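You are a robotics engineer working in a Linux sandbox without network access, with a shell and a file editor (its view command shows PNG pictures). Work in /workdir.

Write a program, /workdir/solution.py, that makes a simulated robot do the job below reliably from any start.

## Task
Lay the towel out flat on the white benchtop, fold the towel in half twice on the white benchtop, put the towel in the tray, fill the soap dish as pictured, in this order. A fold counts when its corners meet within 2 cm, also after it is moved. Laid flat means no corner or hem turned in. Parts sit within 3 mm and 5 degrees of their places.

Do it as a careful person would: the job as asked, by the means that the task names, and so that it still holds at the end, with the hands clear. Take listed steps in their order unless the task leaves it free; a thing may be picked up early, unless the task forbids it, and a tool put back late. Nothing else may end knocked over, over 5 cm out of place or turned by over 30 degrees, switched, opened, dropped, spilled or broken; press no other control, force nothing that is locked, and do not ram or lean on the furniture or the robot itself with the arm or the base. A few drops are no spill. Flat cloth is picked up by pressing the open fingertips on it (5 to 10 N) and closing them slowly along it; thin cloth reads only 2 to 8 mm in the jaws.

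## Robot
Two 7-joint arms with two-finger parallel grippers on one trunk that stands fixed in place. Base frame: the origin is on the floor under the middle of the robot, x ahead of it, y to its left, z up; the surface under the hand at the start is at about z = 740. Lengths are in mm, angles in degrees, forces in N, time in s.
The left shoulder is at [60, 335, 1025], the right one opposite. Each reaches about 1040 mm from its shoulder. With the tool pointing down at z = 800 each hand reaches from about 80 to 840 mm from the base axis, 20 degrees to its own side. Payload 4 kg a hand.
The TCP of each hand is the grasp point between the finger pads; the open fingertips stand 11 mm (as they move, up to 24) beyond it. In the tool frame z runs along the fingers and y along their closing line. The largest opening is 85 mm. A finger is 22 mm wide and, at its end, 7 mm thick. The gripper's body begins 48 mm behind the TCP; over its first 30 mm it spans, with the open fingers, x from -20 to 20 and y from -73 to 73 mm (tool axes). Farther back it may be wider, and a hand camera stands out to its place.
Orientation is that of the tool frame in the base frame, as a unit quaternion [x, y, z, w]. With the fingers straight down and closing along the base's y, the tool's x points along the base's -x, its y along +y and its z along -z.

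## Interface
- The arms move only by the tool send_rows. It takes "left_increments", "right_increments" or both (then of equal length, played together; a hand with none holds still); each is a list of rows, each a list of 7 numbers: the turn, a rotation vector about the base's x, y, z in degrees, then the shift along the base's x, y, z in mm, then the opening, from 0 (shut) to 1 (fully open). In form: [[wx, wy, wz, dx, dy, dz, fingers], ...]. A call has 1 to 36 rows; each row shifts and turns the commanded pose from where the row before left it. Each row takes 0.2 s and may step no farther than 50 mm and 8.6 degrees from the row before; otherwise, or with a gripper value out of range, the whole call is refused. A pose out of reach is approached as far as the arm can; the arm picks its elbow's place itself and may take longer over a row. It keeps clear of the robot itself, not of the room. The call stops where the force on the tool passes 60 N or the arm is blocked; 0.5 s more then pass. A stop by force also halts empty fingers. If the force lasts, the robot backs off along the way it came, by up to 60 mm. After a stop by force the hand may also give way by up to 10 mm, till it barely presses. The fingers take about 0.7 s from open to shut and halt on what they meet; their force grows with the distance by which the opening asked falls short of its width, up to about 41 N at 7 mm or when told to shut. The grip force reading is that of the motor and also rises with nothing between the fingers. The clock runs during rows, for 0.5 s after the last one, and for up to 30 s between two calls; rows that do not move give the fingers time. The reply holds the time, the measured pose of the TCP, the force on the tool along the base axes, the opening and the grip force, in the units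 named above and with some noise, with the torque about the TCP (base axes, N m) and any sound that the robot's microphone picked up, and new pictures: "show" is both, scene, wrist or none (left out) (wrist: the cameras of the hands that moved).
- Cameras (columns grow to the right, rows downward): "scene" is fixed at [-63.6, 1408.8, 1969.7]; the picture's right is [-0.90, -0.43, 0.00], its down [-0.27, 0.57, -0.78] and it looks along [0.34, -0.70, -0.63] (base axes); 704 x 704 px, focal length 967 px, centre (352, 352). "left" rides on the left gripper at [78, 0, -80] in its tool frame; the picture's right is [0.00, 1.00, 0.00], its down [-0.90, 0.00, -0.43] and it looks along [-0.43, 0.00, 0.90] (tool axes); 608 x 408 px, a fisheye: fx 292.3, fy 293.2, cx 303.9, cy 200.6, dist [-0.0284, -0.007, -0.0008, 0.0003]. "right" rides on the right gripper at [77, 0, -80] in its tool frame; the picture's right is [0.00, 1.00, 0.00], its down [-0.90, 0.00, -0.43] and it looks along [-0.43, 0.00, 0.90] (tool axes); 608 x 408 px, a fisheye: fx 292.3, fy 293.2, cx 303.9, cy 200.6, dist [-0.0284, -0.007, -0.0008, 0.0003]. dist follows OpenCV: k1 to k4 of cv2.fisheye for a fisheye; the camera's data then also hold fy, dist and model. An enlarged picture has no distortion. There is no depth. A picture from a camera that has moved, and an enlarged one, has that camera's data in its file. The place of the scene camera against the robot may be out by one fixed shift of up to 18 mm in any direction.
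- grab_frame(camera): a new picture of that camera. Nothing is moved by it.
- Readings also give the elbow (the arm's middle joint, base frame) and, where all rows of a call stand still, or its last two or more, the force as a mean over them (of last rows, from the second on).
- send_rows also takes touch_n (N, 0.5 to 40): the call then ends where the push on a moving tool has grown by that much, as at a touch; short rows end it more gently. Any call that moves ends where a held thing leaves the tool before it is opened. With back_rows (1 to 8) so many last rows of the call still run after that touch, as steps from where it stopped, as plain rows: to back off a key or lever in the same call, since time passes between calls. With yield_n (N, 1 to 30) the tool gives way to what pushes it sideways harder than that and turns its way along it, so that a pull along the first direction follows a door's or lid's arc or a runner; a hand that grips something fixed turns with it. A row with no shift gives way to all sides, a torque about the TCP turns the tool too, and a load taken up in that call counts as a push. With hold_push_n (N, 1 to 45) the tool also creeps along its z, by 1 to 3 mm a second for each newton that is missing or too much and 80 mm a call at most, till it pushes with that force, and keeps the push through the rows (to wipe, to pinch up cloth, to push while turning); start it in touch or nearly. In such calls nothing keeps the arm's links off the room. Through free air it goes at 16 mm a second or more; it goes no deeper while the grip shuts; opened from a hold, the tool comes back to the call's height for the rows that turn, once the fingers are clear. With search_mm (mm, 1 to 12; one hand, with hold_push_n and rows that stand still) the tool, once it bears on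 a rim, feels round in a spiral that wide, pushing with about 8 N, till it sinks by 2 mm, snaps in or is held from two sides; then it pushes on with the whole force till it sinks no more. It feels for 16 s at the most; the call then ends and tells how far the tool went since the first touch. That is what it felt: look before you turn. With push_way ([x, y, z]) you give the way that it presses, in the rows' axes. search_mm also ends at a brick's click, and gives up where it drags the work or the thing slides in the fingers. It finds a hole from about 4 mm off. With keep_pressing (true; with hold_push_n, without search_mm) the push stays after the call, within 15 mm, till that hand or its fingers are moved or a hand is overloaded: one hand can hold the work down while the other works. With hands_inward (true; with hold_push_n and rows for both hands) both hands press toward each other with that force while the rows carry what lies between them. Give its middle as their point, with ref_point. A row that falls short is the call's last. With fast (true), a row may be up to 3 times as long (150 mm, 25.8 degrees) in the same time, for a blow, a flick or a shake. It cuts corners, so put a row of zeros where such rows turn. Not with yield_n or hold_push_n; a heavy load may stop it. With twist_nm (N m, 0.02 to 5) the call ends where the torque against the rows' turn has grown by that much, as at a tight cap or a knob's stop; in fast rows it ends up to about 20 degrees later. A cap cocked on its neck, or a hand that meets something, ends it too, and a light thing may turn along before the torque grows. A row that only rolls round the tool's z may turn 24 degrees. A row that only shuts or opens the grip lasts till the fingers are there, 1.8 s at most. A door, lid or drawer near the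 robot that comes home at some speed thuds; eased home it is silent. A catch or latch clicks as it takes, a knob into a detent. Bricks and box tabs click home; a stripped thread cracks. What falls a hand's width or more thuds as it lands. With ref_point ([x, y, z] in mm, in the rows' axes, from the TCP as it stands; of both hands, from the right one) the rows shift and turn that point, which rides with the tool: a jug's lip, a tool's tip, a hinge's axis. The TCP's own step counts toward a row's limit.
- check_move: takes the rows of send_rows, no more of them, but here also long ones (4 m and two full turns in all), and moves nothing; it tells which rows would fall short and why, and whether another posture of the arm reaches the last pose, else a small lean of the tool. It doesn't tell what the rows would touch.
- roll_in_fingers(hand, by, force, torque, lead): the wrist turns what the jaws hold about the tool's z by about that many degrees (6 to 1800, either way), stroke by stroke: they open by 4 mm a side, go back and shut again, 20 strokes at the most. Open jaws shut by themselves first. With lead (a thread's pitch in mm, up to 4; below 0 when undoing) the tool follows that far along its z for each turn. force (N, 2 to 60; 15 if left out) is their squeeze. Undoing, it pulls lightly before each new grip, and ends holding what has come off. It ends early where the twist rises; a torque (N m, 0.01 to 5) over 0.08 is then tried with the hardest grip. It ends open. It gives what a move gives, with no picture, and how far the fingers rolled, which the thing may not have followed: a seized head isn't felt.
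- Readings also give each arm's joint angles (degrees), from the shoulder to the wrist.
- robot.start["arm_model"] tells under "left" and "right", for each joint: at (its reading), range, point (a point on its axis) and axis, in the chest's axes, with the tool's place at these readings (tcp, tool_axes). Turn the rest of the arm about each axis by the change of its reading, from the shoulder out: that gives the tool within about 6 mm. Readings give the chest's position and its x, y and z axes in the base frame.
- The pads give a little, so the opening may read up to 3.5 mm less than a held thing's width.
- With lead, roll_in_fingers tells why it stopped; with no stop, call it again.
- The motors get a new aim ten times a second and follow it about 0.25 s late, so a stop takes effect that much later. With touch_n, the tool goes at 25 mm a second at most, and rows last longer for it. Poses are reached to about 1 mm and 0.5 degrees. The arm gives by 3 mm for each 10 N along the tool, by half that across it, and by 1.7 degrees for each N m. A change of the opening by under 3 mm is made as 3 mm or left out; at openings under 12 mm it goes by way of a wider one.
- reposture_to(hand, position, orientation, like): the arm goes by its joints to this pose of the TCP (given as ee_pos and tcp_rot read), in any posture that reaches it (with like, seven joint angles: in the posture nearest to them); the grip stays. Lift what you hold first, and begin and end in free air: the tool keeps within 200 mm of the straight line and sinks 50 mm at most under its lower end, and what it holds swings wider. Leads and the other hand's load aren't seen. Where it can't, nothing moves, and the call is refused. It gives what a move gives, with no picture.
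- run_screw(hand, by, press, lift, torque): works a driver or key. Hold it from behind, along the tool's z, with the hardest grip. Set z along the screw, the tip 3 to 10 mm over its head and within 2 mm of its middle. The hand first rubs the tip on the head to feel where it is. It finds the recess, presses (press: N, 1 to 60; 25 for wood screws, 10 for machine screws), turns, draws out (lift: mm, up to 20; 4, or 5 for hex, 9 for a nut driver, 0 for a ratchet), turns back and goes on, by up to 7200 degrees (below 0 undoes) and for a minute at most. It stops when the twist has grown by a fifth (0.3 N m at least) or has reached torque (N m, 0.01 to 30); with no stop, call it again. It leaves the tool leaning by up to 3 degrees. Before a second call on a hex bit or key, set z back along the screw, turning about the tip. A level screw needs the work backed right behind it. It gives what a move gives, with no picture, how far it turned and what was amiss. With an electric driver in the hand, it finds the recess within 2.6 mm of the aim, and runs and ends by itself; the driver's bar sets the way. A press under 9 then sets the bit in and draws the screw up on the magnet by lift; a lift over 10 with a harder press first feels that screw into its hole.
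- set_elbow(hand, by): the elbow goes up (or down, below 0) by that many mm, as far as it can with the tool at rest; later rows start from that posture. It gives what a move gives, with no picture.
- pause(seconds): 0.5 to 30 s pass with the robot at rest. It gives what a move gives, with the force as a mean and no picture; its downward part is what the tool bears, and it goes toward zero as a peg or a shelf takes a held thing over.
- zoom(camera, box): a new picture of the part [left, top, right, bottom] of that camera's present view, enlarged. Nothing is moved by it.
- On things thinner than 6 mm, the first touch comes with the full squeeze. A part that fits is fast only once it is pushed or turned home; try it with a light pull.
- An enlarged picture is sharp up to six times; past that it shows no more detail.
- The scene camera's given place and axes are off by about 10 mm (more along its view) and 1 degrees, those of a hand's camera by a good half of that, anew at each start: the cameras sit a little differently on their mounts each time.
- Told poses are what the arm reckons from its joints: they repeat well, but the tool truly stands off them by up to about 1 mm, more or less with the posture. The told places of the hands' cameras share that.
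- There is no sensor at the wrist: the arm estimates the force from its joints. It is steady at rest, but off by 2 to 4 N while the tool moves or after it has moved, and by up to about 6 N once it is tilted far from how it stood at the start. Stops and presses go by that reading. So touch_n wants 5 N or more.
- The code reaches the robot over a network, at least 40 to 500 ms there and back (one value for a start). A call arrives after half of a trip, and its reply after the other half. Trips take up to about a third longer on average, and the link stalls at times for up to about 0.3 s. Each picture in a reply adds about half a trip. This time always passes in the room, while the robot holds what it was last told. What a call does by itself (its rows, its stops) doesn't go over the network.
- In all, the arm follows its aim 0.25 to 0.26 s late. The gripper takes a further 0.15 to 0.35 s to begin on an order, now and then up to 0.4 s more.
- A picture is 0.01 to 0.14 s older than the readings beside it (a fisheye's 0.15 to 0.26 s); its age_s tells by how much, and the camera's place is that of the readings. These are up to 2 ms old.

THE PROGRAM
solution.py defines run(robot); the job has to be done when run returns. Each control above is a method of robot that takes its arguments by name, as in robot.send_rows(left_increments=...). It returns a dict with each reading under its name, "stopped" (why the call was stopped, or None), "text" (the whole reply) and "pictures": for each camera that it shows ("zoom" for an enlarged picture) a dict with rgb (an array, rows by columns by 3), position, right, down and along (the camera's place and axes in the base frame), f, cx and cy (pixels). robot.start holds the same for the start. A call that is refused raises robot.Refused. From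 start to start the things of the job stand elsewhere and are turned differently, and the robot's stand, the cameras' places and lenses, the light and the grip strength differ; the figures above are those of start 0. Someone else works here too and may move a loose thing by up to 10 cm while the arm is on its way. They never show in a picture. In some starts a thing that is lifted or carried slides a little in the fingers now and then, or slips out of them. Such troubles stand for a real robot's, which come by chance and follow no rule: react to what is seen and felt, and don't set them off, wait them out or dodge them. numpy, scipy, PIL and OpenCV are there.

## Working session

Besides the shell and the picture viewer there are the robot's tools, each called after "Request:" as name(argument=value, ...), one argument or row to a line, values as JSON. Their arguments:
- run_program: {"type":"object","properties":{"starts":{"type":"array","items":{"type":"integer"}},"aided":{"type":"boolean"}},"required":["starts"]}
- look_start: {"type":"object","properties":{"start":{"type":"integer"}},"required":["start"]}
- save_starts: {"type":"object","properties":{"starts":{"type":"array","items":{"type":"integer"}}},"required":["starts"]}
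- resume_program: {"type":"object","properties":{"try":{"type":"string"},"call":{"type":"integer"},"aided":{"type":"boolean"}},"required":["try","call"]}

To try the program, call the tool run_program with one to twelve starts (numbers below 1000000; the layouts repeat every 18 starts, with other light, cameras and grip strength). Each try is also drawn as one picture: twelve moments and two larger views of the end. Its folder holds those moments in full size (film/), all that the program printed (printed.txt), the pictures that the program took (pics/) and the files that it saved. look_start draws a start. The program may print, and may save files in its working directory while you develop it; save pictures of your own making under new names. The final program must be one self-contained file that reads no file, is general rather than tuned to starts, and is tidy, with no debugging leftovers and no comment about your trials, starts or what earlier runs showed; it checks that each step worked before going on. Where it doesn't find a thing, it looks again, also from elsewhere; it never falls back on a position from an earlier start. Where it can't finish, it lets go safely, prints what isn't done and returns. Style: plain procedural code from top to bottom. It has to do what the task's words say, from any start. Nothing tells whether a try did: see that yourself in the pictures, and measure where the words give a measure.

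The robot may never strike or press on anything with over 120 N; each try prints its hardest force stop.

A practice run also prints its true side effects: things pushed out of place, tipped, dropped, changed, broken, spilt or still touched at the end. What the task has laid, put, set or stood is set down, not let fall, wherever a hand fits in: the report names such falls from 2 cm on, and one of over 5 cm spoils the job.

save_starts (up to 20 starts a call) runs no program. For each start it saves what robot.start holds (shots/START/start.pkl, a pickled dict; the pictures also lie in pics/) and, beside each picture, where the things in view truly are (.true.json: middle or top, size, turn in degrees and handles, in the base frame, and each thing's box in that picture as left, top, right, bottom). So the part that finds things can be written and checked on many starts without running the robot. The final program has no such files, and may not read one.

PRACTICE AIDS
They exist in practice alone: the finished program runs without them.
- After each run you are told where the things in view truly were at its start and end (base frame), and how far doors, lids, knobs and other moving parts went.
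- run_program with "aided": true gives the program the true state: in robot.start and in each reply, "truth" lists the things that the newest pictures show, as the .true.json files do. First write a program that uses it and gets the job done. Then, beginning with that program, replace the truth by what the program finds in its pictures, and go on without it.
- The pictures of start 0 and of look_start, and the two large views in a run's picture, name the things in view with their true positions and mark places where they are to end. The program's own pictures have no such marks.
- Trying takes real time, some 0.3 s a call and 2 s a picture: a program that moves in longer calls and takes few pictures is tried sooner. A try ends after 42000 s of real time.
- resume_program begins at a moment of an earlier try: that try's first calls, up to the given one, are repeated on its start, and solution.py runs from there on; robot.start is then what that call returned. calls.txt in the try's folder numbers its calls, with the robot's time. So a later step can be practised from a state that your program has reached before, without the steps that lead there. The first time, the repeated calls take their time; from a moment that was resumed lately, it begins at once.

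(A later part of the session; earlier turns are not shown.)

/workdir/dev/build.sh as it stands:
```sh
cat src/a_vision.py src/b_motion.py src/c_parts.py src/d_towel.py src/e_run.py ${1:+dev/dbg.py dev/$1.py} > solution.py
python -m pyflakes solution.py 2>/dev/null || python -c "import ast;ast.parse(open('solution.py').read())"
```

```bash
cd /workdir && sh dev/build.sh && awk 'length>120' solution.py | wc -l && wc -l solution.py && diff solution.py dev/clean_059.py; grep -n -i "truth\|debug" solution.py | head
```

```text
0
1579 solution.py
25c25
< ROUNDS = 150
---
> ROUNDS = 110
224,225d223
<     # The loofah's sides are rounded and ribbed: only its tint tells where it ends.
<     radius, weights = (part['radius'] - 1, (3, 3, 0)) if name == 'loofah' else (part['radius'], (1.5, 1.5, 1))
227c225
<         arc = np.array([side * radius * along(heading(way) + angle) for angle in range(-44, 45, 4)])
---
>         arc = np.array([side * part['radius'] * along(heading(way) + angle) for angle in range(-44, 45, 4)])
231c229
<         edges = np.nan_to_num(np.linalg.norm(np.gradient(view, axis=1) * weights, axis=-1))
---
>         edges = np.nan_to_num(np.linalg.norm(np.gradient(view, axis=1) * (1.5, 1.5, 1), axis=-1))
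706,707c704
<     foot, closing = vec(*place, BENCH) - pose('right')[0], turn.apply([0, 1, 0])
<     S['held'], S['foot'] = name, foot - closing * (foot @ closing)
---
>     S['held'], S['foot'] = name, vec(*place, BENCH) - pose('right')[0]
754,756c751,752
<         S['foot'][:2] += fit_rim(picture, name, place, foot[2])[0] - foot[:2]
<     elif length(place - foot[:2]) > 1.6:
<         S['foot'][:2] += place - foot[:2]
---
>         place = fit_rim(picture, name, place, foot[2])[0]
>     S['foot'][:2] += place - foot[:2]
```

```bash
cd /workdir && cp solution.py dev/clean_061.py && cp -r src dev/src_061 && python -c "import ast;ast.parse(open('solution.py').read())" && sed -n 735,765p solution.py && cat dev/end059.py
```

```text
def carry_part(goal, lift):
    """Take the held part's foot over a place, at this height above the bench."""
    foot = foot_of_part()
    top = max(foot[2], lift)
    path = (vec(*foot[:2], top), vec(*goal, top), vec(*goal, lift))
    try:
        move({'right': [(pose('right')[0] + point - foot, None, None) for point in path]}, step=25)
    finally:
        check_part()


def find_in_hand():
    """See where the held part really sits in the fingers; it may have slid. The loofah is squeezed out of round."""
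    name, foot = S['held'], foot_of_part()
    picture = close_up(photo(), foot[:2], foot[2] + PARTS[name]['rim'], 80)
    place, fit = spot_in_fingers(picture, name, foot)
    if fit < 0.35:
        raise Mishap(f'the {name} is not seen in the fingers')
    if name != 'loofah':
        S['foot'][:2] += fit_rim(picture, name, place, foot[2])[0] - foot[:2]
    elif length(place - foot[:2]) > 1.6:
        S['foot'][:2] += place - foot[:2]


def let_go_of_part():
    S['held'] = None
    grip(['right'], min(85, width_of('right') + 14), rows=2, rest=2)
    shift(['right'], vec(0, 0, max(0, 100 - tip_of('right')[2])), step=30)


def put_part_down(goal, lift):
import numpy as np
D={60:([[732,353,773],[735,350,749],[740,340,754],[741,343,760]],(649,-324),(659,-310),[(659,-310),(659,-310),(659,-309),(660,-311)]),
61:([[770,485,754],[784,485,756],[774,488,764],[767,488,749]],(433,-331),(432,-328),[(433,-327),(432,-327),(432,-327),(433,-328)]),
62:([[733,385,754],[736,390,758],[727,393,767],[725,391,749]],(550,-206),(550,-206),[(549,-206),(551,-205),(548,-205),(550,-206)]),
63:([[735,480,773],[741,472,749],[745,473,755],[745,475,761]],(430,-136),(432,-135),[(432,-136),(434,-133),(431,-135),(433,-135)]),
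64:([[639,384,760],[638,389,755],[635,388,749],[632,386,774]],(629,-161),(629,-161),[(630,-160),(630,-160),(630,-160),(630,-161)]),
65:([[649,456,767],[646,461,749],[650,457,754],[654,455,759]],(647,-149),(645,-148),[(645,-148),(645,-148),(646,-149),(645,-149)]),
66:([[735,276,758],[731,280,752],[720,277,749],[723,274,779]],(565,-353),(564,-353),[(564,-353),(565,-353),(565,-351),(564,-352)]),
67:([[657,266,749],[657,271,773],[665,267,760],[664,263,754]],(438,-444),(441,-413),[(440,-414),(443,-415),(442,-414),(442,-413)]),
68:([[675,349,755],[666,356,760],[660,351,769],[671,356,750]],(521,-298),(516,-300),[(515,-301),(515,-299),(515,-300),(516,-300)]),
69:([[586,543,771],[585,545,749],[590,541,755],[593,542,760]],(429,-36),(431,-35),[(430,-35),(431,-34),(431,-35),(431,-36)]),
70:([[497,470,767],[492,469,749],[493,471,754],[498,477,760]],(412,-161),(414,-158),[(415,-158),(417,-159),(415,-158),(415,-158)]),
71:([[662,281,754],[661,288,760],[650,291,771],[653,289,749]],(552,-419),(559,-405),[(559,-404),(559,-405),(559,-405),(560,-406)])}
for s,(C,d0,d1,P) in D.items():
    C=np.array(C,float)
    print(s,'xy spread %.1f'%max(np.linalg.norm((a-b)[:2]) for a in C for b in C),'3d %.1f'%max(np.linalg.norm(a-b) for a in C for b in C),'dish moved %.0f'%np.linalg.norm(np.subtract(d0,d1)),'parts off',np.linalg.norm(np.array(P)-d1,axis=1).round(1))
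```

Request:
run_program(
  starts=[72,73,74,75,76,77,78,79,80,81,82,83],
)

```text
start 72: the program ran to its end; ended at 865 s after 452 calls; force stops 0; side effects: none; picture: runs/061_start72/film.png
truly, at the start (base frame, mm): towel middle [573.0, 41.0, 762.0], its own corners [[672.0, 36.0, 743.0], [551.0, -56.0, 743.0], [566.0, -57.0, 761.0], [598.0, 165.0, 743.0]], 28% lying open; white benchtop top [750.0, 60.0, 740.0], turned -90.0 degrees; wash tray top [683.0, 357.0, 746.0], turned -68.0 degrees; soap dish middle [700.0, -226.0, 765.0], turned -168.0 degrees; drain grid middle [556.0, -166.0, 746.0], turned -150.0 degrees; loofah pad middle [593.0, -311.0, 745.0], turned -32.0 degrees; round soap middle [602.0, -409.0, 748.0], turned -165.0 degrees; dish lid middle [429.0, -406.0, 754.0], turned 177.0 degrees; tray middle [683.0, 357.0, 754.0], turned -68.0 degrees
truly, at the end (base frame, mm): towel middle [679.0, 363.0, 758.0], its own corners [[734.0, 459.0, 773.0], [737.0, 463.0, 749.0], [745.0, 463.0, 755.0], [741.0, 466.0, 760.0]], 26% lying open; white benchtop top [750.0, 60.0, 740.0], turned -90.0 degrees; wash tray top [683.0, 357.0, 746.0], turned -68.0 degrees; soap dish middle [699.0, -225.0, 765.0], turned -168.0 degrees; drain grid middle [699.0, -224.0, 751.0], turned -152.0 degrees; loofah pad middle [698.0, -225.0, 762.0], turned -33.0 degrees; round soap middle [699.0, -225.0, 775.0], turned -164.0 degrees; dish lid middle [700.0, -226.0, 799.0], turned 177.0 degrees; turmeric carton middle [500.0, -615.0, 749.0], turned -82.0 degrees; gift box left front ear middle [490.0, -745.0, 741.0], turned to -0.0 degrees (shut 90.0, open 0.0); peel carton middle [600.0, -610.0, 749.0], turned -100.0 degrees
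truly, parts that move: gift box left front ear turns from 90 (shut) to 0 (open) degrees: -0 at the start, -0 to -0 on the way, -0 at the end; gift box left side turns from 90 (shut) to 0 (open) degrees: -0 at the start, -0 to -0 on the way, -0 at the end; gift box left back ear turns from 90 (shut) to 0 (open) degrees: 0 at the start, 0 to 0 on the way, 0 at the end; gift box front wall turns from 90 (shut) to 0 (open) degrees: -0 at the start, -0 to -0 on the way, -0 at the end; gift box left lid wing turns from 90 (shut) to 0 (open) degrees: 0 at the start, 0 to 0 on the way, 0 at the end; gift box wall top turns from 90 (shut) to 0 (open) degrees: -0 at the start, -0 to -0 on the way, -0 at the end; gift box back wall turns from 90 (shut) to 0 (open) degrees: -0 at the start, -0 to -0 on the way, -0 at the end; gift box inner wall turns from 90 (shut) to 0 (open) degrees: 0 at the start, 0 to 0 on the way, 0 at the end

start 73: the program ran to its end; ended at 1207 s after 583 calls; force stops 0; side effects: none; picture: runs/061_start73/film.png
truly, at the start (base frame, mm): towel middle [638.0, -118.0, 762.0], its own corners [[730.0, -81.0, 743.0], [652.0, -208.0, 743.0], [657.0, -240.0, 783.0], [617.0, 3.0, 743.0]], 29% lying open; white benchtop top [800.0, -90.0, 740.0], turned -90.0 degrees; wash tray top [644.0, 235.0, 746.0], turned -102.0 degrees; soap dish middle [564.0, -445.0, 765.0], turned 85.0 degrees; drain grid middle [585.0, -558.0, 746.0], turned 167.0 degrees; loofah pad middle [475.0, -479.0, 745.0], turned 103.0 degrees; round soap middle [538.0, -302.0, 748.0], turned -24.0 degrees; dish lid middle [702.0, -426.0, 754.0], turned -110.0 degrees
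truly, at the end (base frame, mm): towel middle [659.0, 230.0, 758.0], its own corners [[760.0, 289.0, 758.0], [768.0, 276.0, 755.0], [767.0, 274.0, 749.0], [754.0, 287.0, 772.0]], 26% lying open; white benchtop top [800.0, -90.0, 740.0], turned -90.0 degrees; wash tray top [644.0, 235.0, 746.0], turned -102.0 degrees; soap dish middle [578.0, -408.0, 765.0], turned 85.0 degrees; drain grid middle [579.0, -408.0, 751.0], turned -175.0 degrees; loofah pad middle [578.0, -408.0, 762.0], turned 100.0 degrees; round soap middle [578.0, -409.0, 775.0], turned -25.0 degrees; dish lid middle [579.0, -409.0, 799.0], turned -108.0 degrees; turmeric carton middle [550.0, -765.0, 749.0], turned -82.0 degrees
truly, parts that move: gift box left back ear turns from 90 (shut) to 0 (open) degrees: 0 at the start, 0 to 0 on the way, 0 at the end; gift box left side turns from 90 (shut) to 0 (open) degrees: -0 at the start, -0 to -0 on the way, -0 at the end; gift box left front ear turns from 90 (shut) to 0 (open) degrees: -0 at the start, -0 to -0 on the way, -0 at the end; gift box left lid wing turns from 90 (shut) to 0 (open) degrees: 0 at the start, 0 to 0 on the way, 0 at the end; gift box inner wall turns from 90 (shut) to 0 (open) degrees: 0 at the start, 0 to 0 on the way, 0 at the end; gift box wall top turns from 90 (shut) to 0 (open) degrees: -0 at the start, -0 to -0 on the way, -0 at the end

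start 74: the program ran to its end; ended at 1889 s after 863 calls; force stops 0; side effects: none; picture: runs/061_start74/film.png
truly, at the start (base frame, mm): towel middle [572.0, -5.0, 761.0], its own corners [[667.0, 21.0, 743.0], [579.0, -103.0, 743.0], [599.0, -100.0, 763.0], [563.0, 114.0, 743.0]], 28% lying open; white benchtop top [700.0, -40.0, 740.0], turned -90.0 degrees; wash tray top [537.0, 276.0, 746.0], turned -67.0 degrees; soap dish middle [557.0, -475.0, 765.0], turned -8.0 degrees; drain grid middle [571.0, -345.0, 746.0], turned -15.0 degrees; loofah pad middle [707.0, -421.0, 745.0], turned 107.0 degrees; round soap middle [469.0, -370.0, 748.0], turned -76.0 degrees; dish lid middle [672.0, -212.0, 754.0], turned -82.0 degrees; tray middle [537.0, 276.0, 754.0], turned -67.0 degrees
truly, at the end (base frame, mm): towel middle [537.0, 277.0, 759.0], its own corners [[597.0, 375.0, 766.0], [597.0, 379.0, 749.0], [598.0, 375.0, 755.0], [606.0, 374.0, 761.0]], 26% lying open; white benchtop top [700.0, -40.0, 740.0], turned -90.0 degrees; wash tray top [537.0, 276.0, 746.0], turned -67.0 degrees; soap dish middle [559.0, -476.0, 765.0], turned -8.0 degrees; drain grid middle [560.0, -475.0, 751.0], turned -18.0 degrees; loofah pad middle [559.0, -476.0, 762.0], turned 106.0 degrees; round soap middle [558.0, -475.0, 775.0], turned -77.0 degrees; dish lid middle [559.0, -476.0, 799.0], turned -82.0 degrees; turmeric carton middle [450.0, -715.0, 749.0], turned -82.0 degrees; peel carton middle [550.0, -710.0, 749.0], turned -100.0 degrees
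truly, parts that move: gift box left front ear turns from 90 (shut) to 0 (open) degrees: -0 at the start, -0 to -0 on the way, -0 at the end; gift box left back ear turns from 90 (shut) to 0 (open) degrees: 0 at the start, 0 to 0 on the way, 0 at the end; gift box left lid wing turns from 90 (shut) to 0 (open) degrees: 0 at the start, 0 to 0 on the way, 0 at the end; gift box left side turns from 90 (shut) to 0 (open) degrees: -0 at the start, -0 to -0 on the way, -0 at the end; gift box front wall turns from 90 (shut) to 0 (open) degrees: -0 at the start, -0 to -0 on the way, -0 at the end; gift box inner wall turns from 90 (shut) to 0 (open) degrees: 0 at the start, 0 to 0 on the way, 0 at the end

start 75: the program ran to its end; ended at 754 s after 352 calls; force stops 0; side effects: none; picture: runs/061_start75/film.png
truly, at the start (base frame, mm): towel middle [570.0, 2.0, 762.0], its own corners [[670.0, 7.0, 743.0], [555.0, -94.0, 743.0], [570.0, -96.0, 765.0], [581.0, 116.0, 776.0]], 27% lying open; white benchtop top [750.0, -40.0, 740.0], turned -90.0 degrees; wash tray top [676.0, 229.0, 746.0], turned -82.0 degrees; soap dish middle [560.0, -292.0, 765.0], turned -167.0 degrees; drain grid middle [466.0, -234.0, 746.0], turned 11.0 degrees; loofah pad middle [623.0, -460.0, 745.0], turned -80.0 degrees; round soap middle [726.0, -305.0, 748.0], turned 103.0 degrees; dish lid middle [454.0, -419.0, 754.0], turned -148.0 degrees; tray middle [676.0, 229.0, 754.0], turned -82.0 degrees
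truly, at the end (base frame, mm): towel middle [679.0, 233.0, 759.0], its own corners [[764.0, 313.0, 755.0], [761.0, 313.0, 760.0], [756.0, 314.0, 766.0], [760.0, 324.0, 750.0]], 26% lying open; white benchtop top [750.0, -40.0, 740.0], turned -90.0 degrees; wash tray top [676.0, 229.0, 746.0], turned -82.0 degrees; soap dish middle [561.0, -291.0, 765.0], turned -168.0 degrees; drain grid middle [561.0, -291.0, 751.0], turned 11.0 degrees; loofah pad middle [559.0, -290.0, 762.0], turned -81.0 degrees; round soap middle [561.0, -291.0, 775.0], turned 101.0 degrees; dish lid middle [561.0, -291.0, 799.0], turned -147.0 degrees; turmeric carton middle [500.0, -715.0, 749.0], turned -82.0 degrees
truly, parts that move: gift box left front ear turns from 90 (shut) to 0 (open) degrees: -0 at the start, -0 to -0 on the way, -0 at the end; gift box left side turns from 90 (shut) to 0 (open) degrees: -0 at the start, -0 to -0 on the way, -0 at the end; gift box left back ear turns from 90 (shut) to 0 (open) degrees: 0 at the start, 0 to 0 on the way, 0 at the end; gift box left lid wing turns from 90 (shut) to 0 (open) degrees: 0 at the start, 0 to 0 on the way, 0 at the end; gift box front wall turns from 90 (shut) to 0 (open) degrees: -0 at the start, -0 to -0 on the way, -0 at the end; gift box inner wall turns from 90 (shut) to 0 (open) degrees: 0 at the start, 0 to 0 on the way, 0 at the end

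start 76: the program ran to its end; ended at 544 s after 261 calls; force stops 0; side effects: none; picture: runs/061_start76/film.png
truly, at the start (base frame, mm): towel middle [469.0, 37.0, 762.0], its own corners [[564.0, 60.0, 743.0], [471.0, -60.0, 743.0], [497.0, -56.0, 761.0], [462.0, 155.0, 743.0]], 27% lying open; white benchtop top [650.0, 10.0, 740.0], turned -90.0 degrees; wash tray top [570.0, 315.0, 746.0], turned -97.0 degrees; soap dish middle [462.0, -431.0, 765.0], turned -179.0 degrees; drain grid middle [423.0, -299.0, 746.0], turned -110.0 degrees; loofah pad middle [412.0, -194.0, 745.0], turned -118.0 degrees; round soap middle [337.0, -400.0, 748.0], turned -180.0 degrees; dish lid middle [516.0, -206.0, 754.0], turned -80.0 degrees; soap leaflet middle [764.0, -229.0, 873.0], turned -107.0 degrees; tray middle [570.0, 315.0, 754.0], turned -97.0 degrees
truly, at the end (base frame, mm): towel middle [566.0, 319.0, 759.0], its own corners [[666.0, 380.0, 767.0], [665.0, 378.0, 749.0], [670.0, 372.0, 754.0], [672.0, 377.0, 758.0]], 26% lying open; white benchtop top [650.0, 10.0, 740.0], turned -90.0 degrees; wash tray top [570.0, 315.0, 746.0], turned -97.0 degrees; soap dish middle [461.0, -429.0, 765.0], turned -179.0 degrees; drain grid middle [460.0, -430.0, 751.0], turned -109.0 degrees; loofah pad middle [463.0, -431.0, 762.0], turned -122.0 degrees; round soap middle [461.0, -430.0, 775.0], turned -180.0 degrees; dish lid middle [461.0, -430.0, 799.0], turned -80.0 degrees; turmeric carton middle [400.0, -665.0, 749.0], turned -82.0 degrees; peel carton middle [500.0, -660.0, 749.0], turned -100.0 degrees; gift box left front ear middle [390.0, -795.0, 741.0], turned to -0.0 degrees (shut 90.0, open 0.0); rosewater carton middle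 [590.0, -665.0, 749.0], turned -86.0 degrees; gift box left side middle [490.0, -794.0, 741.0], turned to -0.0 degrees (shut 90.0, open 0.0)
truly, parts that move: gift box left front ear turns from 90 (shut) to 0 (open) degrees: -0 at the start, -0 to -0 on the way, -0 at the end; gift box left side turns from 90 (shut) to 0 (open) degrees: -0 at the start, -0 to -0 on the way, -0 at the end; gift box left back ear turns from 90 (shut) to 0 (open) degrees: 0 at the start, 0 to 0 on the way, 0 at the end; gift box left lid wing turns from 90 (shut) to 0 (open) degrees: 0 at the start, 0 to 0 on the way, 0 at the end; gift box front wall turns from 90 (shut) to 0 (open) degrees: -0 at the start, -0 to -0 on the way, -0 at the end; gift box wall top turns from 90 (shut) to 0 (open) degrees: -0 at the start, -0 to -0 on the way, -0 at the end; gift box inner wall turns from 90 (shut) to 0 (open) degrees: 0 at the start, 0 to 0 on the way, 0 at the end

start 77: the program ran to its end; ended at 2254 s after 931 calls; force stops 0; side effects: none; picture: runs/061_start77/film.png
truly, at the start (base frame, mm): towel middle [444.0, 3.0, 761.0], its own corners [[529.0, 51.0, 743.0], [480.0, -93.0, 743.0], [486.0, -85.0, 765.0], [405.0, 118.0, 743.0]], 28% lying open; white benchtop top [600.0, -40.0, 740.0], turned -90.0 degrees; wash tray top [413.0, 274.0, 746.0], turned -105.0 degrees; soap dish middle [549.0, -282.0, 765.0], turned 89.0 degrees; drain grid middle [359.0, -417.0, 746.0], turned 43.0 degrees; loofah pad middle [379.0, -518.0, 745.0], turned 179.0 degrees; round soap middle [430.0, -201.0, 748.0], turned -87.0 degrees; dish lid middle [588.0, -427.0, 754.0], turned 133.0 degrees; peel carton middle [450.0, -710.0, 749.0], turned -100.0 degrees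; rosewater carton middle [540.0, -715.0, 749.0], turned -86.0 degrees; turmeric carton middle [350.0, -715.0, 749.0], turned -82.0 degrees; tray middle [413.0, 274.0, 754.0], turned -105.0 degrees; gift box left back ear middle [538.0, -845.0, 741.0], turned to 0.0 degrees (shut 90.0, open 0.0); gift box left side middle [440.0, -844.0, 741.0], turned to -0.0 degrees (shut 90.0, open 0.0); gift box left lid wing middle [634.0, -855.0, 741.0], turned to 0.0 degrees (shut 90.0, open 0.0); gift box left front ear middle [340.0, -845.0, 741.0], turned to -0.0 degrees (shut 90.0, open 0.0)
truly, at the end (base frame, mm): towel middle [413.0, 279.0, 758.0], its own corners [[524.0, 316.0, 755.0], [527.0, 319.0, 760.0], [513.0, 326.0, 775.0], [520.0, 326.0, 749.0]], 26% lying open; white benchtop top [600.0, -40.0, 740.0], turned -90.0 degrees; wash tray top [413.0, 274.0, 746.0], turned -105.0 degrees; soap dish middle [548.0, -282.0, 765.0], turned 89.0 degrees; drain grid middle [549.0, -282.0, 751.0], turned 45.0 degrees; loofah pad middle [549.0, -281.0, 762.0], turned 176.0 degrees; round soap middle [548.0, -282.0, 775.0], turned -87.0 degrees; dish lid middle [548.0, -283.0, 799.0], turned 133.0 degrees; turmeric carton middle [350.0, -715.0, 749.0], turned -82.0 degrees; peel carton middle [450.0, -710.0, 749.0], turned -100.0 degrees; cooler shelf middle [495.0, 755.0, 756.0], turned -90.0 degrees; shelf rest middle [495.0, 755.0, 746.0], turned -90.0 degrees; rosewater carton middle [540.0, -715.0, 749.0], turned -86.0 degrees; funnel middle [450.0, 835.0, 755.0], turned -90.0 degrees; gift box left front ear middle [340.0, -845.0, 741.0], turned to -0.0 degrees (shut 90.0, open 0.0)
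truly, parts that move: gift box left back ear turns from 90 (shut) to 0 (open) degrees: 0 at the start, 0 to 0 on the way, 0 at the end; gift box left side turns from 90 (shut) to 0 (open) degrees: -0 at the start, -0 to -0 on the way, -0 at the end; gift box left lid wing turns from 90 (shut) to 0 (open) degrees: 0 at the start, 0 to 0 on the way, 0 at the end; gift box left front ear turns from 90 (shut) to 0 (open) degrees: -0 at the start, -0 to -0 on the way, -0 at the end

start 78: the program ran to its end; ended at 549 s after 306 calls; force stops 0; side effects: none; picture: runs/061_start78/film.png
truly, at the start (base frame, mm): towel middle [628.0, 61.0, 761.0], its own corners [[719.0, 104.0, 743.0], [655.0, -36.0, 743.0], [632.0, -87.0, 785.0], [596.0, 184.0, 743.0]], 32% lying open; white benchtop top [750.0, 10.0, 740.0], turned -90.0 degrees; wash tray top [618.0, 335.0, 746.0], turned -121.0 degrees; soap dish middle [649.0, -324.0, 765.0], turned 170.0 degrees; drain grid middle [617.0, -443.0, 746.0], turned 100.0 degrees; loofah pad middle [568.0, -223.0, 745.0], turned 173.0 degrees; round soap middle [499.0, -304.0, 748.0], turned 53.0 degrees; dish lid middle [769.0, -369.0, 754.0], turned 18.0 degrees; peel carton middle [600.0, -660.0, 749.0], turned -100.0 degrees; turmeric carton middle [500.0, -665.0, 749.0], turned -82.0 degrees; rosewater carton middle [690.0, -665.0, 749.0], turned -86.0 degrees; tray middle [618.0, 335.0, 754.0], turned -121.0 degrees
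truly, at the end (base frame, mm): towel middle [621.0, 337.0, 758.0], its own corners [[736.0, 354.0, 772.0], [733.0, 352.0, 749.0], [738.0, 346.0, 754.0], [741.0, 348.0, 759.0]], 26% lying open; white benchtop top [750.0, 10.0, 740.0], turned -90.0 degrees; wash tray top [618.0, 335.0, 746.0], turned -121.0 degrees; soap dish middle [658.0, -309.0, 765.0], turned 171.0 degrees; drain grid middle [658.0, -309.0, 751.0], turned 102.0 degrees; loofah pad middle [657.0, -309.0, 762.0], turned 177.0 degrees; round soap middle [657.0, -309.0, 775.0], turned 49.0 degrees; dish lid middle [658.0, -309.0, 799.0], turned 18.0 degrees; turmeric carton middle [500.0, -665.0, 749.0], turned -82.0 degrees; gift box left front ear middle [490.0, -795.0, 741.0], turned to -0.0 degrees (shut 90.0, open 0.0); peel carton middle [600.0, -660.0, 749.0], turned -100.0 degrees
truly, parts that move: gift box left front ear turns from 90 (shut) to 0 (open) degrees: -0 at the start, -0 to -0 on the way, -0 at the end; gift box left side turns from 90 (shut) to 0 (open) degrees: -0 at the start, -0 to -0 on the way, -0 at the end; gift box left back ear turns from 90 (shut) to 0 (open) degrees: 0 at the start, 0 to 0 on the way, 0 at the end; gift box inner wall turns from 90 (shut) to 0 (open) degrees: 0 at the start, 0 to 0 on the way, 0 at the end; gift box wall top turns from 90 (shut) to 0 (open) degrees: -0 at the start, -0 to -0 on the way, -0 at the end; gift box left lid wing turns from 90 (shut) to 0 (open) degrees: 0 at the start, 0 to 0 on the way, 0 at the end; gift box front wall turns from 90 (shut) to 0 (open) degrees: -0 at the start, -0 to -0 on the way, -0 at the end

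start 79: the program ran to its end; ended at 1840 s after 837 calls; force stops 0; side effects: none; picture: runs/061_start79/film.png
truly, at the start (base frame, mm): towel middle [538.0, 117.0, 762.0], its own corners [[626.0, 158.0, 743.0], [564.0, 17.0, 743.0], [577.0, 29.0, 763.0], [507.0, 236.0, 743.0]], 28% lying open; white benchtop top [750.0, 60.0, 740.0], turned -90.0 degrees; wash tray top [700.0, 394.0, 746.0], turned -80.0 degrees; soap dish middle [433.0, -331.0, 765.0], turned -60.0 degrees; drain grid middle [525.0, -172.0, 746.0], turned 33.0 degrees; loofah pad middle [432.0, -90.0, 745.0], turned -179.0 degrees; round soap middle [586.0, -292.0, 748.0], turned -96.0 degrees; dish lid middle [808.0, -345.0, 754.0], turned 30.0 degrees; turmeric carton middle [500.0, -615.0, 749.0], turned -82.0 degrees; peel carton middle [600.0, -610.0, 749.0], turned -100.0 degrees; soap leaflet middle [873.0, -28.0, 873.0], turned -82.0 degrees; rosewater carton middle [690.0, -615.0, 749.0], turned -86.0 degrees; tray middle [700.0, 394.0, 754.0], turned -80.0 degrees
truly, at the end (base frame, mm): towel middle [699.0, 399.0, 758.0], its own corners [[780.0, 483.0, 766.0], [775.0, 484.0, 749.0], [782.0, 479.0, 754.0], [784.0, 482.0, 759.0]], 26% lying open; white benchtop top [750.0, 60.0, 740.0], turned -90.0 degrees; wash tray top [700.0, 394.0, 746.0], turned -80.0 degrees; soap dish middle [434.0, -330.0, 765.0], turned -60.0 degrees; drain grid middle [434.0, -330.0, 751.0], turned 30.0 degrees; loofah pad middle [434.0, -331.0, 762.0], turned -178.0 degrees; round soap middle [434.0, -330.0, 775.0], turned -101.0 degrees; dish lid middle [435.0, -330.0, 799.0], turned 30.0 degrees; turmeric carton middle [500.0, -615.0, 749.0], turned -82.0 degrees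; gift box left front ear middle [490.0, -745.0, 741.0], turned to -0.0 degrees (shut 90.0, open 0.0); peel carton middle [600.0, -610.0, 749.0], turned -100.0 degrees
truly, parts that move: gift box left front ear turns from 90 (shut) to 0 (open) degrees: -0 at the start, -0 to -0 on the way, -0 at the end; gift box left side turns from 90 (shut) to 0 (open) degrees: -0 at the start, -0 to -0 on the way, -0 at the end; gift box left back ear turns from 90 (shut) to 0 (open) degrees: 0 at the start, 0 to 0 on the way, 0 at the end; gift box left lid wing turns from 90 (shut) to 0 (open) degrees: 0 at the start, 0 to 0 on the way, 0 at the end; gift box front wall turns from 90 (shut) to 0 (open) degrees: -0 at the start, -0 to -0 on the way, -0 at the end; gift box inner wall turns from 90 (shut) to 0 (open) degrees: 0 at the start, 0 to 0 on the way, 0 at the end; gift box wall top turns from 90 (shut) to 0 (open) degrees: -0 at the start, -0 to -0 on the way, -0 at the end

start 80: the program ran to its end; ended at 1345 s after 564 calls; force stops 0; side effects: none; picture: runs/061_start80/film.png
truly, at the start (base frame, mm): towel middle [627.0, 94.0, 761.0], its own corners [[710.0, 154.0, 743.0], [662.0, 17.0, 743.0], [656.0, -52.0, 781.0], [583.0, 203.0, 743.0]], 32% lying open; white benchtop top [750.0, 60.0, 740.0], turned -90.0 degrees; wash tray top [628.0, 330.0, 746.0], turned -97.0 degrees; soap dish middle [550.0, -206.0, 765.0], turned -164.0 degrees; drain grid middle [468.0, -414.0, 746.0], turned 75.0 degrees; loofah pad middle [721.0, -208.0, 745.0], turned 13.0 degrees; round soap middle [518.0, -315.0, 748.0], turned 60.0 degrees; dish lid middle [656.0, -348.0, 754.0], turned -44.0 degrees; tray middle [628.0, 330.0, 754.0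], turned -97.0 degrees
truly, at the end (base frame, mm): towel middle [622.0, 335.0, 760.0], its own corners [[725.0, 382.0, 755.0], [735.0, 381.0, 760.0], [726.0, 391.0, 767.0], [725.0, 387.0, 749.0]], 25% lying open; white benchtop top [750.0, 60.0, 740.0], turned -90.0 degrees; wash tray top [628.0, 330.0, 746.0], turned -97.0 degrees; soap dish middle [552.0, -205.0, 765.0], turned -165.0 degrees; drain grid middle [552.0, -204.0, 751.0], turned 73.0 degrees; loofah pad middle [552.0, -204.0, 762.0], turned 11.0 degrees; round soap middle [551.0, -205.0, 775.0], turned 60.0 degrees; dish lid middle [552.0, -205.0, 799.0], turned -44.0 degrees; turmeric carton middle [500.0, -615.0, 749.0], turned -82.0 degrees; gift box left front ear middle [490.0, -745.0, 741.0], turned to -0.0 degrees (shut 90.0, open 0.0); peel carton middle [600.0, -610.0, 749.0], turned -100.0 degrees
truly, parts that move: gift box left front ear turns from 90 (shut) to 0 (open) degrees: -0 at the start, -0 to -0 on the way, -0 at the end; gift box left side turns from 90 (shut) to 0 (open) degrees: -0 at the start, -0 to -0 on the way, -0 at the end; gift box left back ear turns from 90 (shut) to 0 (open) degrees: 0 at the start, 0 to 0 on the way, 0 at the end; gift box left lid wing turns from 90 (shut) to 0 (open) degrees: 0 at the start, 0 to 0 on the way, 0 at the end; gift box front wall turns from 90 (shut) to 0 (open) degrees: -0 at the start, -0 to -0 on the way, -0 at the end; gift box wall top turns from 90 (shut) to 0 (open) degrees: -0 at the start, -0 to -0 on the way, -0 at the end

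start 81: the program ran to its end; ended at 700 s after 357 calls; force stops 0; side effects: none; picture: runs/061_start81/film.png
truly, at the start (base frame, mm): towel middle [532.0, 141.0, 761.0], its own corners [[627.0, 171.0, 743.0], [537.0, 48.0, 743.0], [541.0, 39.0, 777.0], [523.0, 261.0, 743.0]], 28% lying open; white benchtop top [750.0, 110.0, 740.0], turned -90.0 degrees; wash tray top [634.0, 455.0, 746.0], turned -117.0 degrees; soap dish middle [430.0, -136.0, 765.0], turned 78.0 degrees; drain grid middle [479.0, -2.0, 746.0], turned 132.0 degrees; loofah pad middle [734.0, -177.0, 745.0], turned -62.0 degrees; round soap middle [481.0, -236.0, 748.0], turned 29.0 degrees; dish lid middle [599.0, -231.0, 754.0], turned 110.0 degrees; tray middle [634.0, 455.0, 754.0], turned -117.0 degrees
truly, at the end (base frame, mm): towel middle [634.0, 462.0, 759.0], its own corners [[748.0, 478.0, 749.0], [749.0, 478.0, 771.0], [752.0, 471.0, 760.0], [751.0, 477.0, 756.0]], 26% lying open; white benchtop top [750.0, 110.0, 740.0], turned -90.0 degrees; wash tray top [634.0, 455.0, 746.0], turned -117.0 degrees; soap dish middle [430.0, -135.0, 765.0], turned 78.0 degrees; drain grid middle [430.0, -134.0, 751.0], turned 131.0 degrees; loofah pad middle [431.0, -135.0, 762.0], turned -55.0 degrees; round soap middle [430.0, -136.0, 775.0], turned 33.0 degrees; dish lid middle [431.0, -135.0, 799.0], turned 110.0 degrees; turmeric carton middle [500.0, -565.0, 749.0], turned -82.0 degrees; gift box left front ear middle [490.0, -695.0, 741.0], turned to -0.0 degrees (shut 90.0, open 0.0); gift box inner wall middle [437.0, -800.0, 741.0], turned to 0.0 degrees (shut 90.0, open 0.0); gift box wall top middle [464.0, -800.0, 741.0], turned to -0.0 degrees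 (shut 90.0, open 0.0); peel carton middle [600.0, -560.0, 749.0], turned -100.0 degrees; gift box front wall middle [492.0, -800.0, 741.0], turned to -0.0 degrees (shut 90.0, open 0.0); gift box left side middle [590.0, -694.0, 741.0], turned to -0.0 degrees (shut 90.0, open 0.0)
truly, parts that move: gift box left front ear turns from 90 (shut) to 0 (open) degrees: -0 at the start, -0 to -0 on the way, -0 at the end; gift box left side turns from 90 (shut) to 0 (open) degrees: -0 at the start, -0 to -0 on the way, -0 at the end; gift box left back ear turns from 90 (shut) to 0 (open) degrees: 0 at the start, 0 to 0 on the way, 0 at the end; gift box inner wall turns from 90 (shut) to 0 (open) degrees: 0 at the start, 0 to 0 on the way, 0 at the end; gift box wall top turns from 90 (shut) to 0 (open) degrees: -0 at the start, -0 to -0 on the way, -0 at the end; gift box left lid wing turns from 90 (shut) to 0 (open) degrees: 0 at the start, 0 to 0 on the way, 0 at the end; gift box front wall turns from 90 (shut) to 0 (open) degrees: -0 at the start, -0 to -0 on the way, -0 at the end

start 82: the program ran to its end; ended at 630 s after 300 calls; force stops 0; side effects: none; picture: runs/061_start82/film.png
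truly, at the start (base frame, mm): towel middle [585.0, 63.0, 761.0], its own corners [[670.0, 107.0, 743.0], [614.0, -34.0, 743.0], [626.0, -21.0, 761.0], [547.0, 180.0, 743.0]], 28% lying open; white benchtop top [700.0, 60.0, 740.0], turned -90.0 degrees; wash tray top [538.0, 322.0, 746.0], turned -91.0 degrees; soap dish middle [629.0, -161.0, 765.0], turned -116.0 degrees; drain grid middle [469.0, -232.0, 746.0], turned 113.0 degrees; loofah pad middle [572.0, -299.0, 745.0], turned 134.0 degrees; round soap middle [486.0, -338.0, 748.0], turned -64.0 degrees; dish lid middle [412.0, -87.0, 754.0], turned -180.0 degrees; tray middle [538.0, 322.0, 754.0], turned -91.0 degrees
truly, at the end (base frame, mm): towel middle [536.0, 331.0, 758.0], its own corners [[641.0, 388.0, 760.0], [638.0, 391.0, 754.0], [632.0, 391.0, 749.0], [629.0, 390.0, 774.0]], 26% lying open; white benchtop top [700.0, 60.0, 740.0], turned -90.0 degrees; wash tray top [538.0, 322.0, 746.0], turned -91.0 degrees; soap dish middle [628.0, -161.0, 765.0], turned -115.0 degrees; drain grid middle [628.0, -161.0, 751.0], turned 113.0 degrees; loofah pad middle [628.0, -161.0, 762.0], turned 134.0 degrees; round soap middle [628.0, -161.0, 775.0], turned -62.0 degrees; dish lid middle [629.0, -162.0, 799.0], turned -180.0 degrees; turmeric carton middle [450.0, -615.0, 749.0], turned -82.0 degrees; gift box left front ear middle [440.0, -745.0, 741.0], turned to -0.0 degrees (shut 90.0, open 0.0); peel carton middle [550.0, -610.0, 749.0], turned -100.0 degrees; gift box left side middle [540.0, -744.0, 741.0], turned to -0.0 degrees (shut 90.0, open 0.0); gift box inner wall middle [387.0, -850.0, 741.0], turned to 0.0 degrees (shut 90.0, open 0.0); gift box wall top middle [414.0, -850.0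, 741.0], turned to -0.0 degrees (shut 90.0, open 0.0)
truly, parts that move: gift box left front ear turns from 90 (shut) to 0 (open) degrees: -0 at the start, -0 to -0 on the way, -0 at the end; gift box left side turns from 90 (shut) to 0 (open) degrees: -0 at the start, -0 to -0 on the way, -0 at the end; gift box left back ear turns from 90 (shut) to 0 (open) degrees: 0 at the start, 0 to 0 on the way, 0 at the end; gift box left lid wing turns from 90 (shut) to 0 (open) degrees: 0 at the start, 0 to 0 on the way, 0 at the end; gift box front wall turns from 90 (shut) to 0 (open) degrees: -0 at the start, -0 to -0 on the way, -0 at the end; gift box inner wall turns from 90 (shut) to 0 (open) degrees: 0 at the start, 0 to 0 on the way, 0 at the end; gift box wall top turns from 90 (shut) to 0 (open) degrees: -0 at the start, -0 to -0 on the way, -0 at the end

start 83: the program ran to its end; ended at 536 s after 299 calls; force stops 0; side effects: none; picture: runs/061_start83/film.png
truly, at the start (base frame, mm): towel middle [555.0, 72.0, 761.0], its own corners [[643.0, 117.0, 743.0], [581.0, -25.0, 743.0], [592.0, -16.0, 764.0], [519.0, 190.0, 743.0]], 28% lying open; white benchtop top [700.0, 60.0, 740.0], turned -90.0 degrees; wash tray top [580.0, 362.0, 746.0], turned -74.0 degrees; soap dish middle [647.0, -149.0, 765.0], turned -49.0 degrees; drain grid middle [446.0, -382.0, 746.0], turned 83.0 degrees; loofah pad middle [646.0, -265.0, 745.0], turned -111.0 degrees; round soap middle [506.0, -307.0, 748.0], turned 96.0 degrees; dish lid middle [531.0, -204.0, 754.0], turned -37.0 degrees; peel carton middle [550.0, -610.0, 749.0], turned -100.0 degrees; rosewater carton middle [640.0, -615.0, 749.0], turned -86.0 degrees; turmeric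 carton middle [450.0, -615.0, 749.0], turned -82.0 degrees; tray middle [580.0, 362.0, 754.0], turned -74.0 degrees; soap leaflet middle [852.0, -96.0, 873.0], turned -99.0 degrees; gift box left side middle [540.0, -744.0, 741.0], turned to -0.0 degrees (shut 90.0, open 0.0)
truly, at the end (base frame, mm): towel middle [576.0, 365.0, 758.0], its own corners [[644.0, 452.0, 771.0], [652.0, 452.0, 749.0], [649.0, 458.0, 754.0], [654.0, 460.0, 760.0]], 26% lying open; white benchtop top [700.0, 60.0, 740.0], turned -90.0 degrees; wash tray top [580.0, 362.0, 746.0], turned -74.0 degrees; soap dish middle [647.0, -150.0, 765.0], turned -48.0 degrees; drain grid middle [647.0, -149.0, 751.0], turned 83.0 degrees; loofah pad middle [647.0, -150.0, 762.0], turned -108.0 degrees; round soap middle [647.0, -150.0, 775.0], turned 94.0 degrees; dish lid middle [648.0, -150.0, 799.0], turned -37.0 degrees; turmeric carton middle [450.0, -615.0, 749.0], turned -82.0 degrees; gift box left front ear middle [440.0, -745.0, 741.0], turned to -0.0 degrees (shut 90.0, open 0.0); peel carton middle [550.0, -610.0, 749.0], turned -100.0 degrees; gift box left side middle [540.0, -744.0, 741.0], turned to -0.0 degrees (shut 90.0, open 0.0); gift box inner wall middle [387.0, -850.0, 741.0], turned to 0.0 degrees (shut 90.0, open 0.0); gift box wall top middle [414.0, -850.0, 741.0], turned to -0.0 degrees (shut 90.0, open 0.0)
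truly, parts that move: gift box left side turns from 90 (shut) to 0 (open) degrees: -0 at the start, -0 to -0 on the way, -0 at the end; gift box left front ear turns from 90 (shut) to 0 (open) degrees: -0 at the start, -0 to -0 on the way, -0 at the end; gift box left back ear turns from 90 (shut) to 0 (open) degrees: 0 at the start, 0 to 0 on the way, 0 at the end; gift box left lid wing turns from 90 (shut) to 0 (open) degrees: 0 at the start, 0 to 0 on the way, 0 at the end; gift box inner wall turns from 90 (shut) to 0 (open) degrees: 0 at the start, 0 to 0 on the way, 0 at the end; gift box wall top turns from 90 (shut) to 0 (open) degrees: -0 at the start, -0 to -0 on the way, -0 at the end
```

```bash
cd /workdir && cat > dev/end061.py <<'EOF'
import numpy as np
D={72:([[734,459,773],[737,463,749],[745,463,755],[741,466,760]],(700,-226),(699,-225),[(699,-224),(698,-225),(699,-225),(700,-226)]),
73:([[760,289,758],[768,276,755],[767,274,749],[754,287,772]],(564,-445),(578,-408),[(579,-408),(578,-408),(578,-409),(579,-409)]),
74:([[597,375,766],[597,379,749],[598,375,755],[606,374,761]],(557,-475),(559,-476),[(560,-475),(559,-476),(558,-475),(559,-476)]),
75:([[764,313,755],[761,313,760],[756,314,766],[760,324,750]],(560,-292),(561,-291),[(561,-291),(559,-290),(561,-291),(561,-291)]),
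76:([[666,380,767],[665,378,749],[670,372,754],[672,377,758]],(462,-431),(461,-429),[(460,-430),(463,-431),(461,-430),(461,-430)]),
77:([[524,316,755],[527,319,760],[513,326,775],[520,326,749]],(549,-282),(548,-282),[(549,-282),(549,-281),(548,-282),(548,-283)]),
78:([[736,354,772],[733,352,749],[738,346,754],[741,348,759]],(649,-324),(658,-309),[(658,-309),(657,-309),(657,-309),(658,-309)]),
79:([[780,483,766],[775,484,749],[782,479,754],[784,482,759]],(433,-331),(434,-330),[(434,-330),(434,-331),(434,-330),(435,-330)]),
80:([[725,382,755],[735,381,760],[726,391,767],[725,387,749]],(550,-206),(552,-205),[(552,-204),(552,-204),(551,-205),(552,-205)]),
81:([[748,478,749],[749,478,771],[752,471,760],[751,477,756]],(430,-136),(430,-135),[(430,-134),(431,-135),(430,-136),(431,-135)]),
82:([[641,388,760],[638,391,754],[632,391,749],[629,390,774]],(629,-161),(628,-161),[(628,-161),(628,-161),(628,-161),(629,-162)]),
83:([[644,452,771],[652,452,749],[649,458,754],[654,460,760]],(647,-149),(647,-150),[(647,-149),(647,-150),(647,-150),(648,-150)])}
for s,(C,d0,d1,P) in D.items():
    C=np.array(C,float)
    print(s,'xy spread %.1f'%max(np.linalg.norm((a-b)[:2]) for a in C for b in C),'3d %.1f'%max(np.linalg.norm(a-b) for a in C for b in C),'dish moved %.0f'%np.linalg.norm(np.subtract(d0,d1)),'parts off',np.linalg.norm(np.array(P)-d1,axis=1).round(1))
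EOF
python dev/end061.py; for s in $(seq 72 83); do echo "== $s: $(cat runs/061_start$s/printed.txt | head -5)"; done; ls runs/061_start72; cmp solution.py dev/clean_061.py && echo same
```

```text
72 xy spread 11.7 3d 24.5 dish moved 1 parts off [1.  1.  0.  1.4]
73 xy spread 18.4 3d 29.4 dish moved 40 parts off [1.  0.  1.  1.4]
74 xy spread 10.3 3d 17.5 dish moved 2 parts off [1.4 0.  1.4 0. ]
75 xy spread 11.7 3d 19.3 dish moved 1 parts off [0.  2.2 0.  0. ]
76 xy spread 8.9 3d 18.1 dish moved 2 parts off [1.4 2.8 1.  1. ]
77 xy spread 15.7 3d 26.9 dish moved 1 parts off [1.  1.4 0.  1. ]
78 xy spread 8.9 3d 23.3 dish moved 17 parts off [0. 1. 1. 0.]
79 xy spread 9.2 3d 17.7 dish moved 1 parts off [0. 1. 0. 1.]
80 xy spread 13.5 3d 18.5 dish moved 2 parts off [1. 1. 1. 0.]
81 xy spread 8.1 3d 22.0 dish moved 1 parts off [1. 1. 1. 1.]
82 xy spread 12.2 3d 25.2 dish moved 1 parts off [0.  0.  0.  1.4]
83 xy spread 12.8 3d 23.4 dish moved 1 parts off [1. 0. 0. 1.]
== 72: 
== 73: 
== 74: 
== 75: 
== 76: 
== 77: 
== 78: 
== 79: 
== 80: 
== 81: 
== 82: 
== 83: 
calls.txt
film
film.png
pics
printed.txt
solution.py
same
```

```bash
cd /workdir && sed -n 1,60p dev/replay.py
```

```text
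# offline story of clean runs from their pictures: python dev/replay.py RUN [starts]
import sys,glob,json,os,cv2,numpy as np,importlib.util as U
from scipy.spatial.transform import Rotation
sp=U.spec_from_file_location('s',os.environ.get('SOL','solution.py')); m=U.module_from_spec(sp); sp.loader.exec_module(m)
np.set_printoptions(suppress=True,precision=0,linewidth=200)
def pic(f,hand):
    j=json.load(open(f[:-4]+'.json')); j['rgb']=cv2.imread(f)[...,::-1]; j['position']=np.array(j['position']); j['hand']=hand; j['tool']=Rotation.identity(); return j
num=lambda f:int(os.path.basename(f).split('_')[0])
def views(d):
    S=m.S; S.clear(); S.update(mount={h:np.zeros(6) for h in m.HANDS},white={h:np.zeros(2) for h in m.HANDS})
    T={int(l.split()[0]):float(l.split()[1]) for l in open(d+'/calls.txt')}
    fs=sorted(glob.glob(d+'/pics/*_right.png')+glob.glob(d+'/pics/*_left.png'),key=num); fs=[f for f in fs if num(f)>0]
    m.learn_white(pic(fs[0],'right'),(450,-400),(750,400)); S['white']['left']=None
    for f in fs:
        hand='left' if 'left' in f else 'right'; z=d+'/pics/%03d_zoom.png'%(num(f)+1)
        if not os.path.exists(z): continue
        w,n=pic(f,hand),pic(z,hand); h=w['position'][2]
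        if abs(w['along'][0]+.215)>.12 or abs(w['right'][1]+1)>.01 or abs(h-1169)>25 or n['f']>600: continue
        place=w['position'][:2]+(-60,0)
        if hand=='left':
            S['white']['left']=np.zeros(2); m.learn_white(w,place+(-60,-330),place+(100,-220))
        low,high=place-(330,440),place+(330,520)
        whole,near=(m.plan_view(p,low,high,4,1.0) for p in (w,n)); view=np.where(np.isnan(near),whole,near)
        o=m.biggest_outline(m.cloth_mask(cv2.GaussianBlur(view,(0,0),1.0)),low,1.0)
        if o is None or cv2.contourArea(o)<8000: continue
        e=np.hypot(*m.slopes(view,1.2))
        yield num(f),T.get(num(f),0),hand,place,view,dict(m.fit_rectangle(o),outline=o,corners=m.find_corners(o,e[...,2],low),edges=e.max(-1),light=np.nan_to_num(view[...,2]),low=low)
def meet(t,way):
    c,u,v=m.corner_toward(t,way); E=m.layer_ends(t,c,u,v); return max(m.length(a-b) for a in E for b in E),np.ptp(E@v),E
def rgb(view):
    G=np.nan_to_num(view); return (np.exp(np.stack([G[...,2]-G[...,1],G[...,2],G[...,2]+G[...,0]],-1))-10).clip(0,255).astype(np.uint8)
if __name__=='__main__':
  for d in sorted(glob.glob('runs/%s_start*'%sys.argv[1])):
    if sys.argv[2:] and d.split('start')[1] not in sys.argv[2:]: continue
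    out=[]
    for n,t0,hand,place,view,t in views(d):
        s=t['size']; fill=cv2.contourArea(t['outline'])/np.prod(s); tag='%d:'%n
        if m.is_flat(t): tag='\n   '+tag+'FLAT'
        elif s[1]>370 and s[0]<190 and fill>.8:
            tag+='strip%s(%dx%d h%d'%('' if m.is_strip(t) else 'X',*s,m.hem_depth(t))
            off=place-t['middle']
            if abs(off[1])>120: tag+=' end%+d %.0f/%.0f'%(np.sign(off[1]),*meet(t,np.array([1,np.sign(off[1])]))[:2])
            tag+=')'
        elif s[1]<240 and s[0]>130 and fill>.8 and n>100:
            tag+=('TRAY' if hand=='left' else 'stack')+('' if m.is_stack(t) else 'X')+'(%dx%d h%d'%(*s,m.hem_depth(t))
            off=place-t['middle']
            if hand=='left' or (80<m.length(off)<170 and off[0]>0 and off[1]<0): tag+=' m%.1f'%meet(t,np.array([1,1.]) if hand=='left' and 0 else (off+(20,0) if hand=='left' else np.array([1,-1.])))[0]
            tag+=')'
        else: tag+='%d%%'%(cv2.contourArea(t['outline'])/1200)
        out.append(tag)
    print(d[5:],' '.join(out),flush=True)
```

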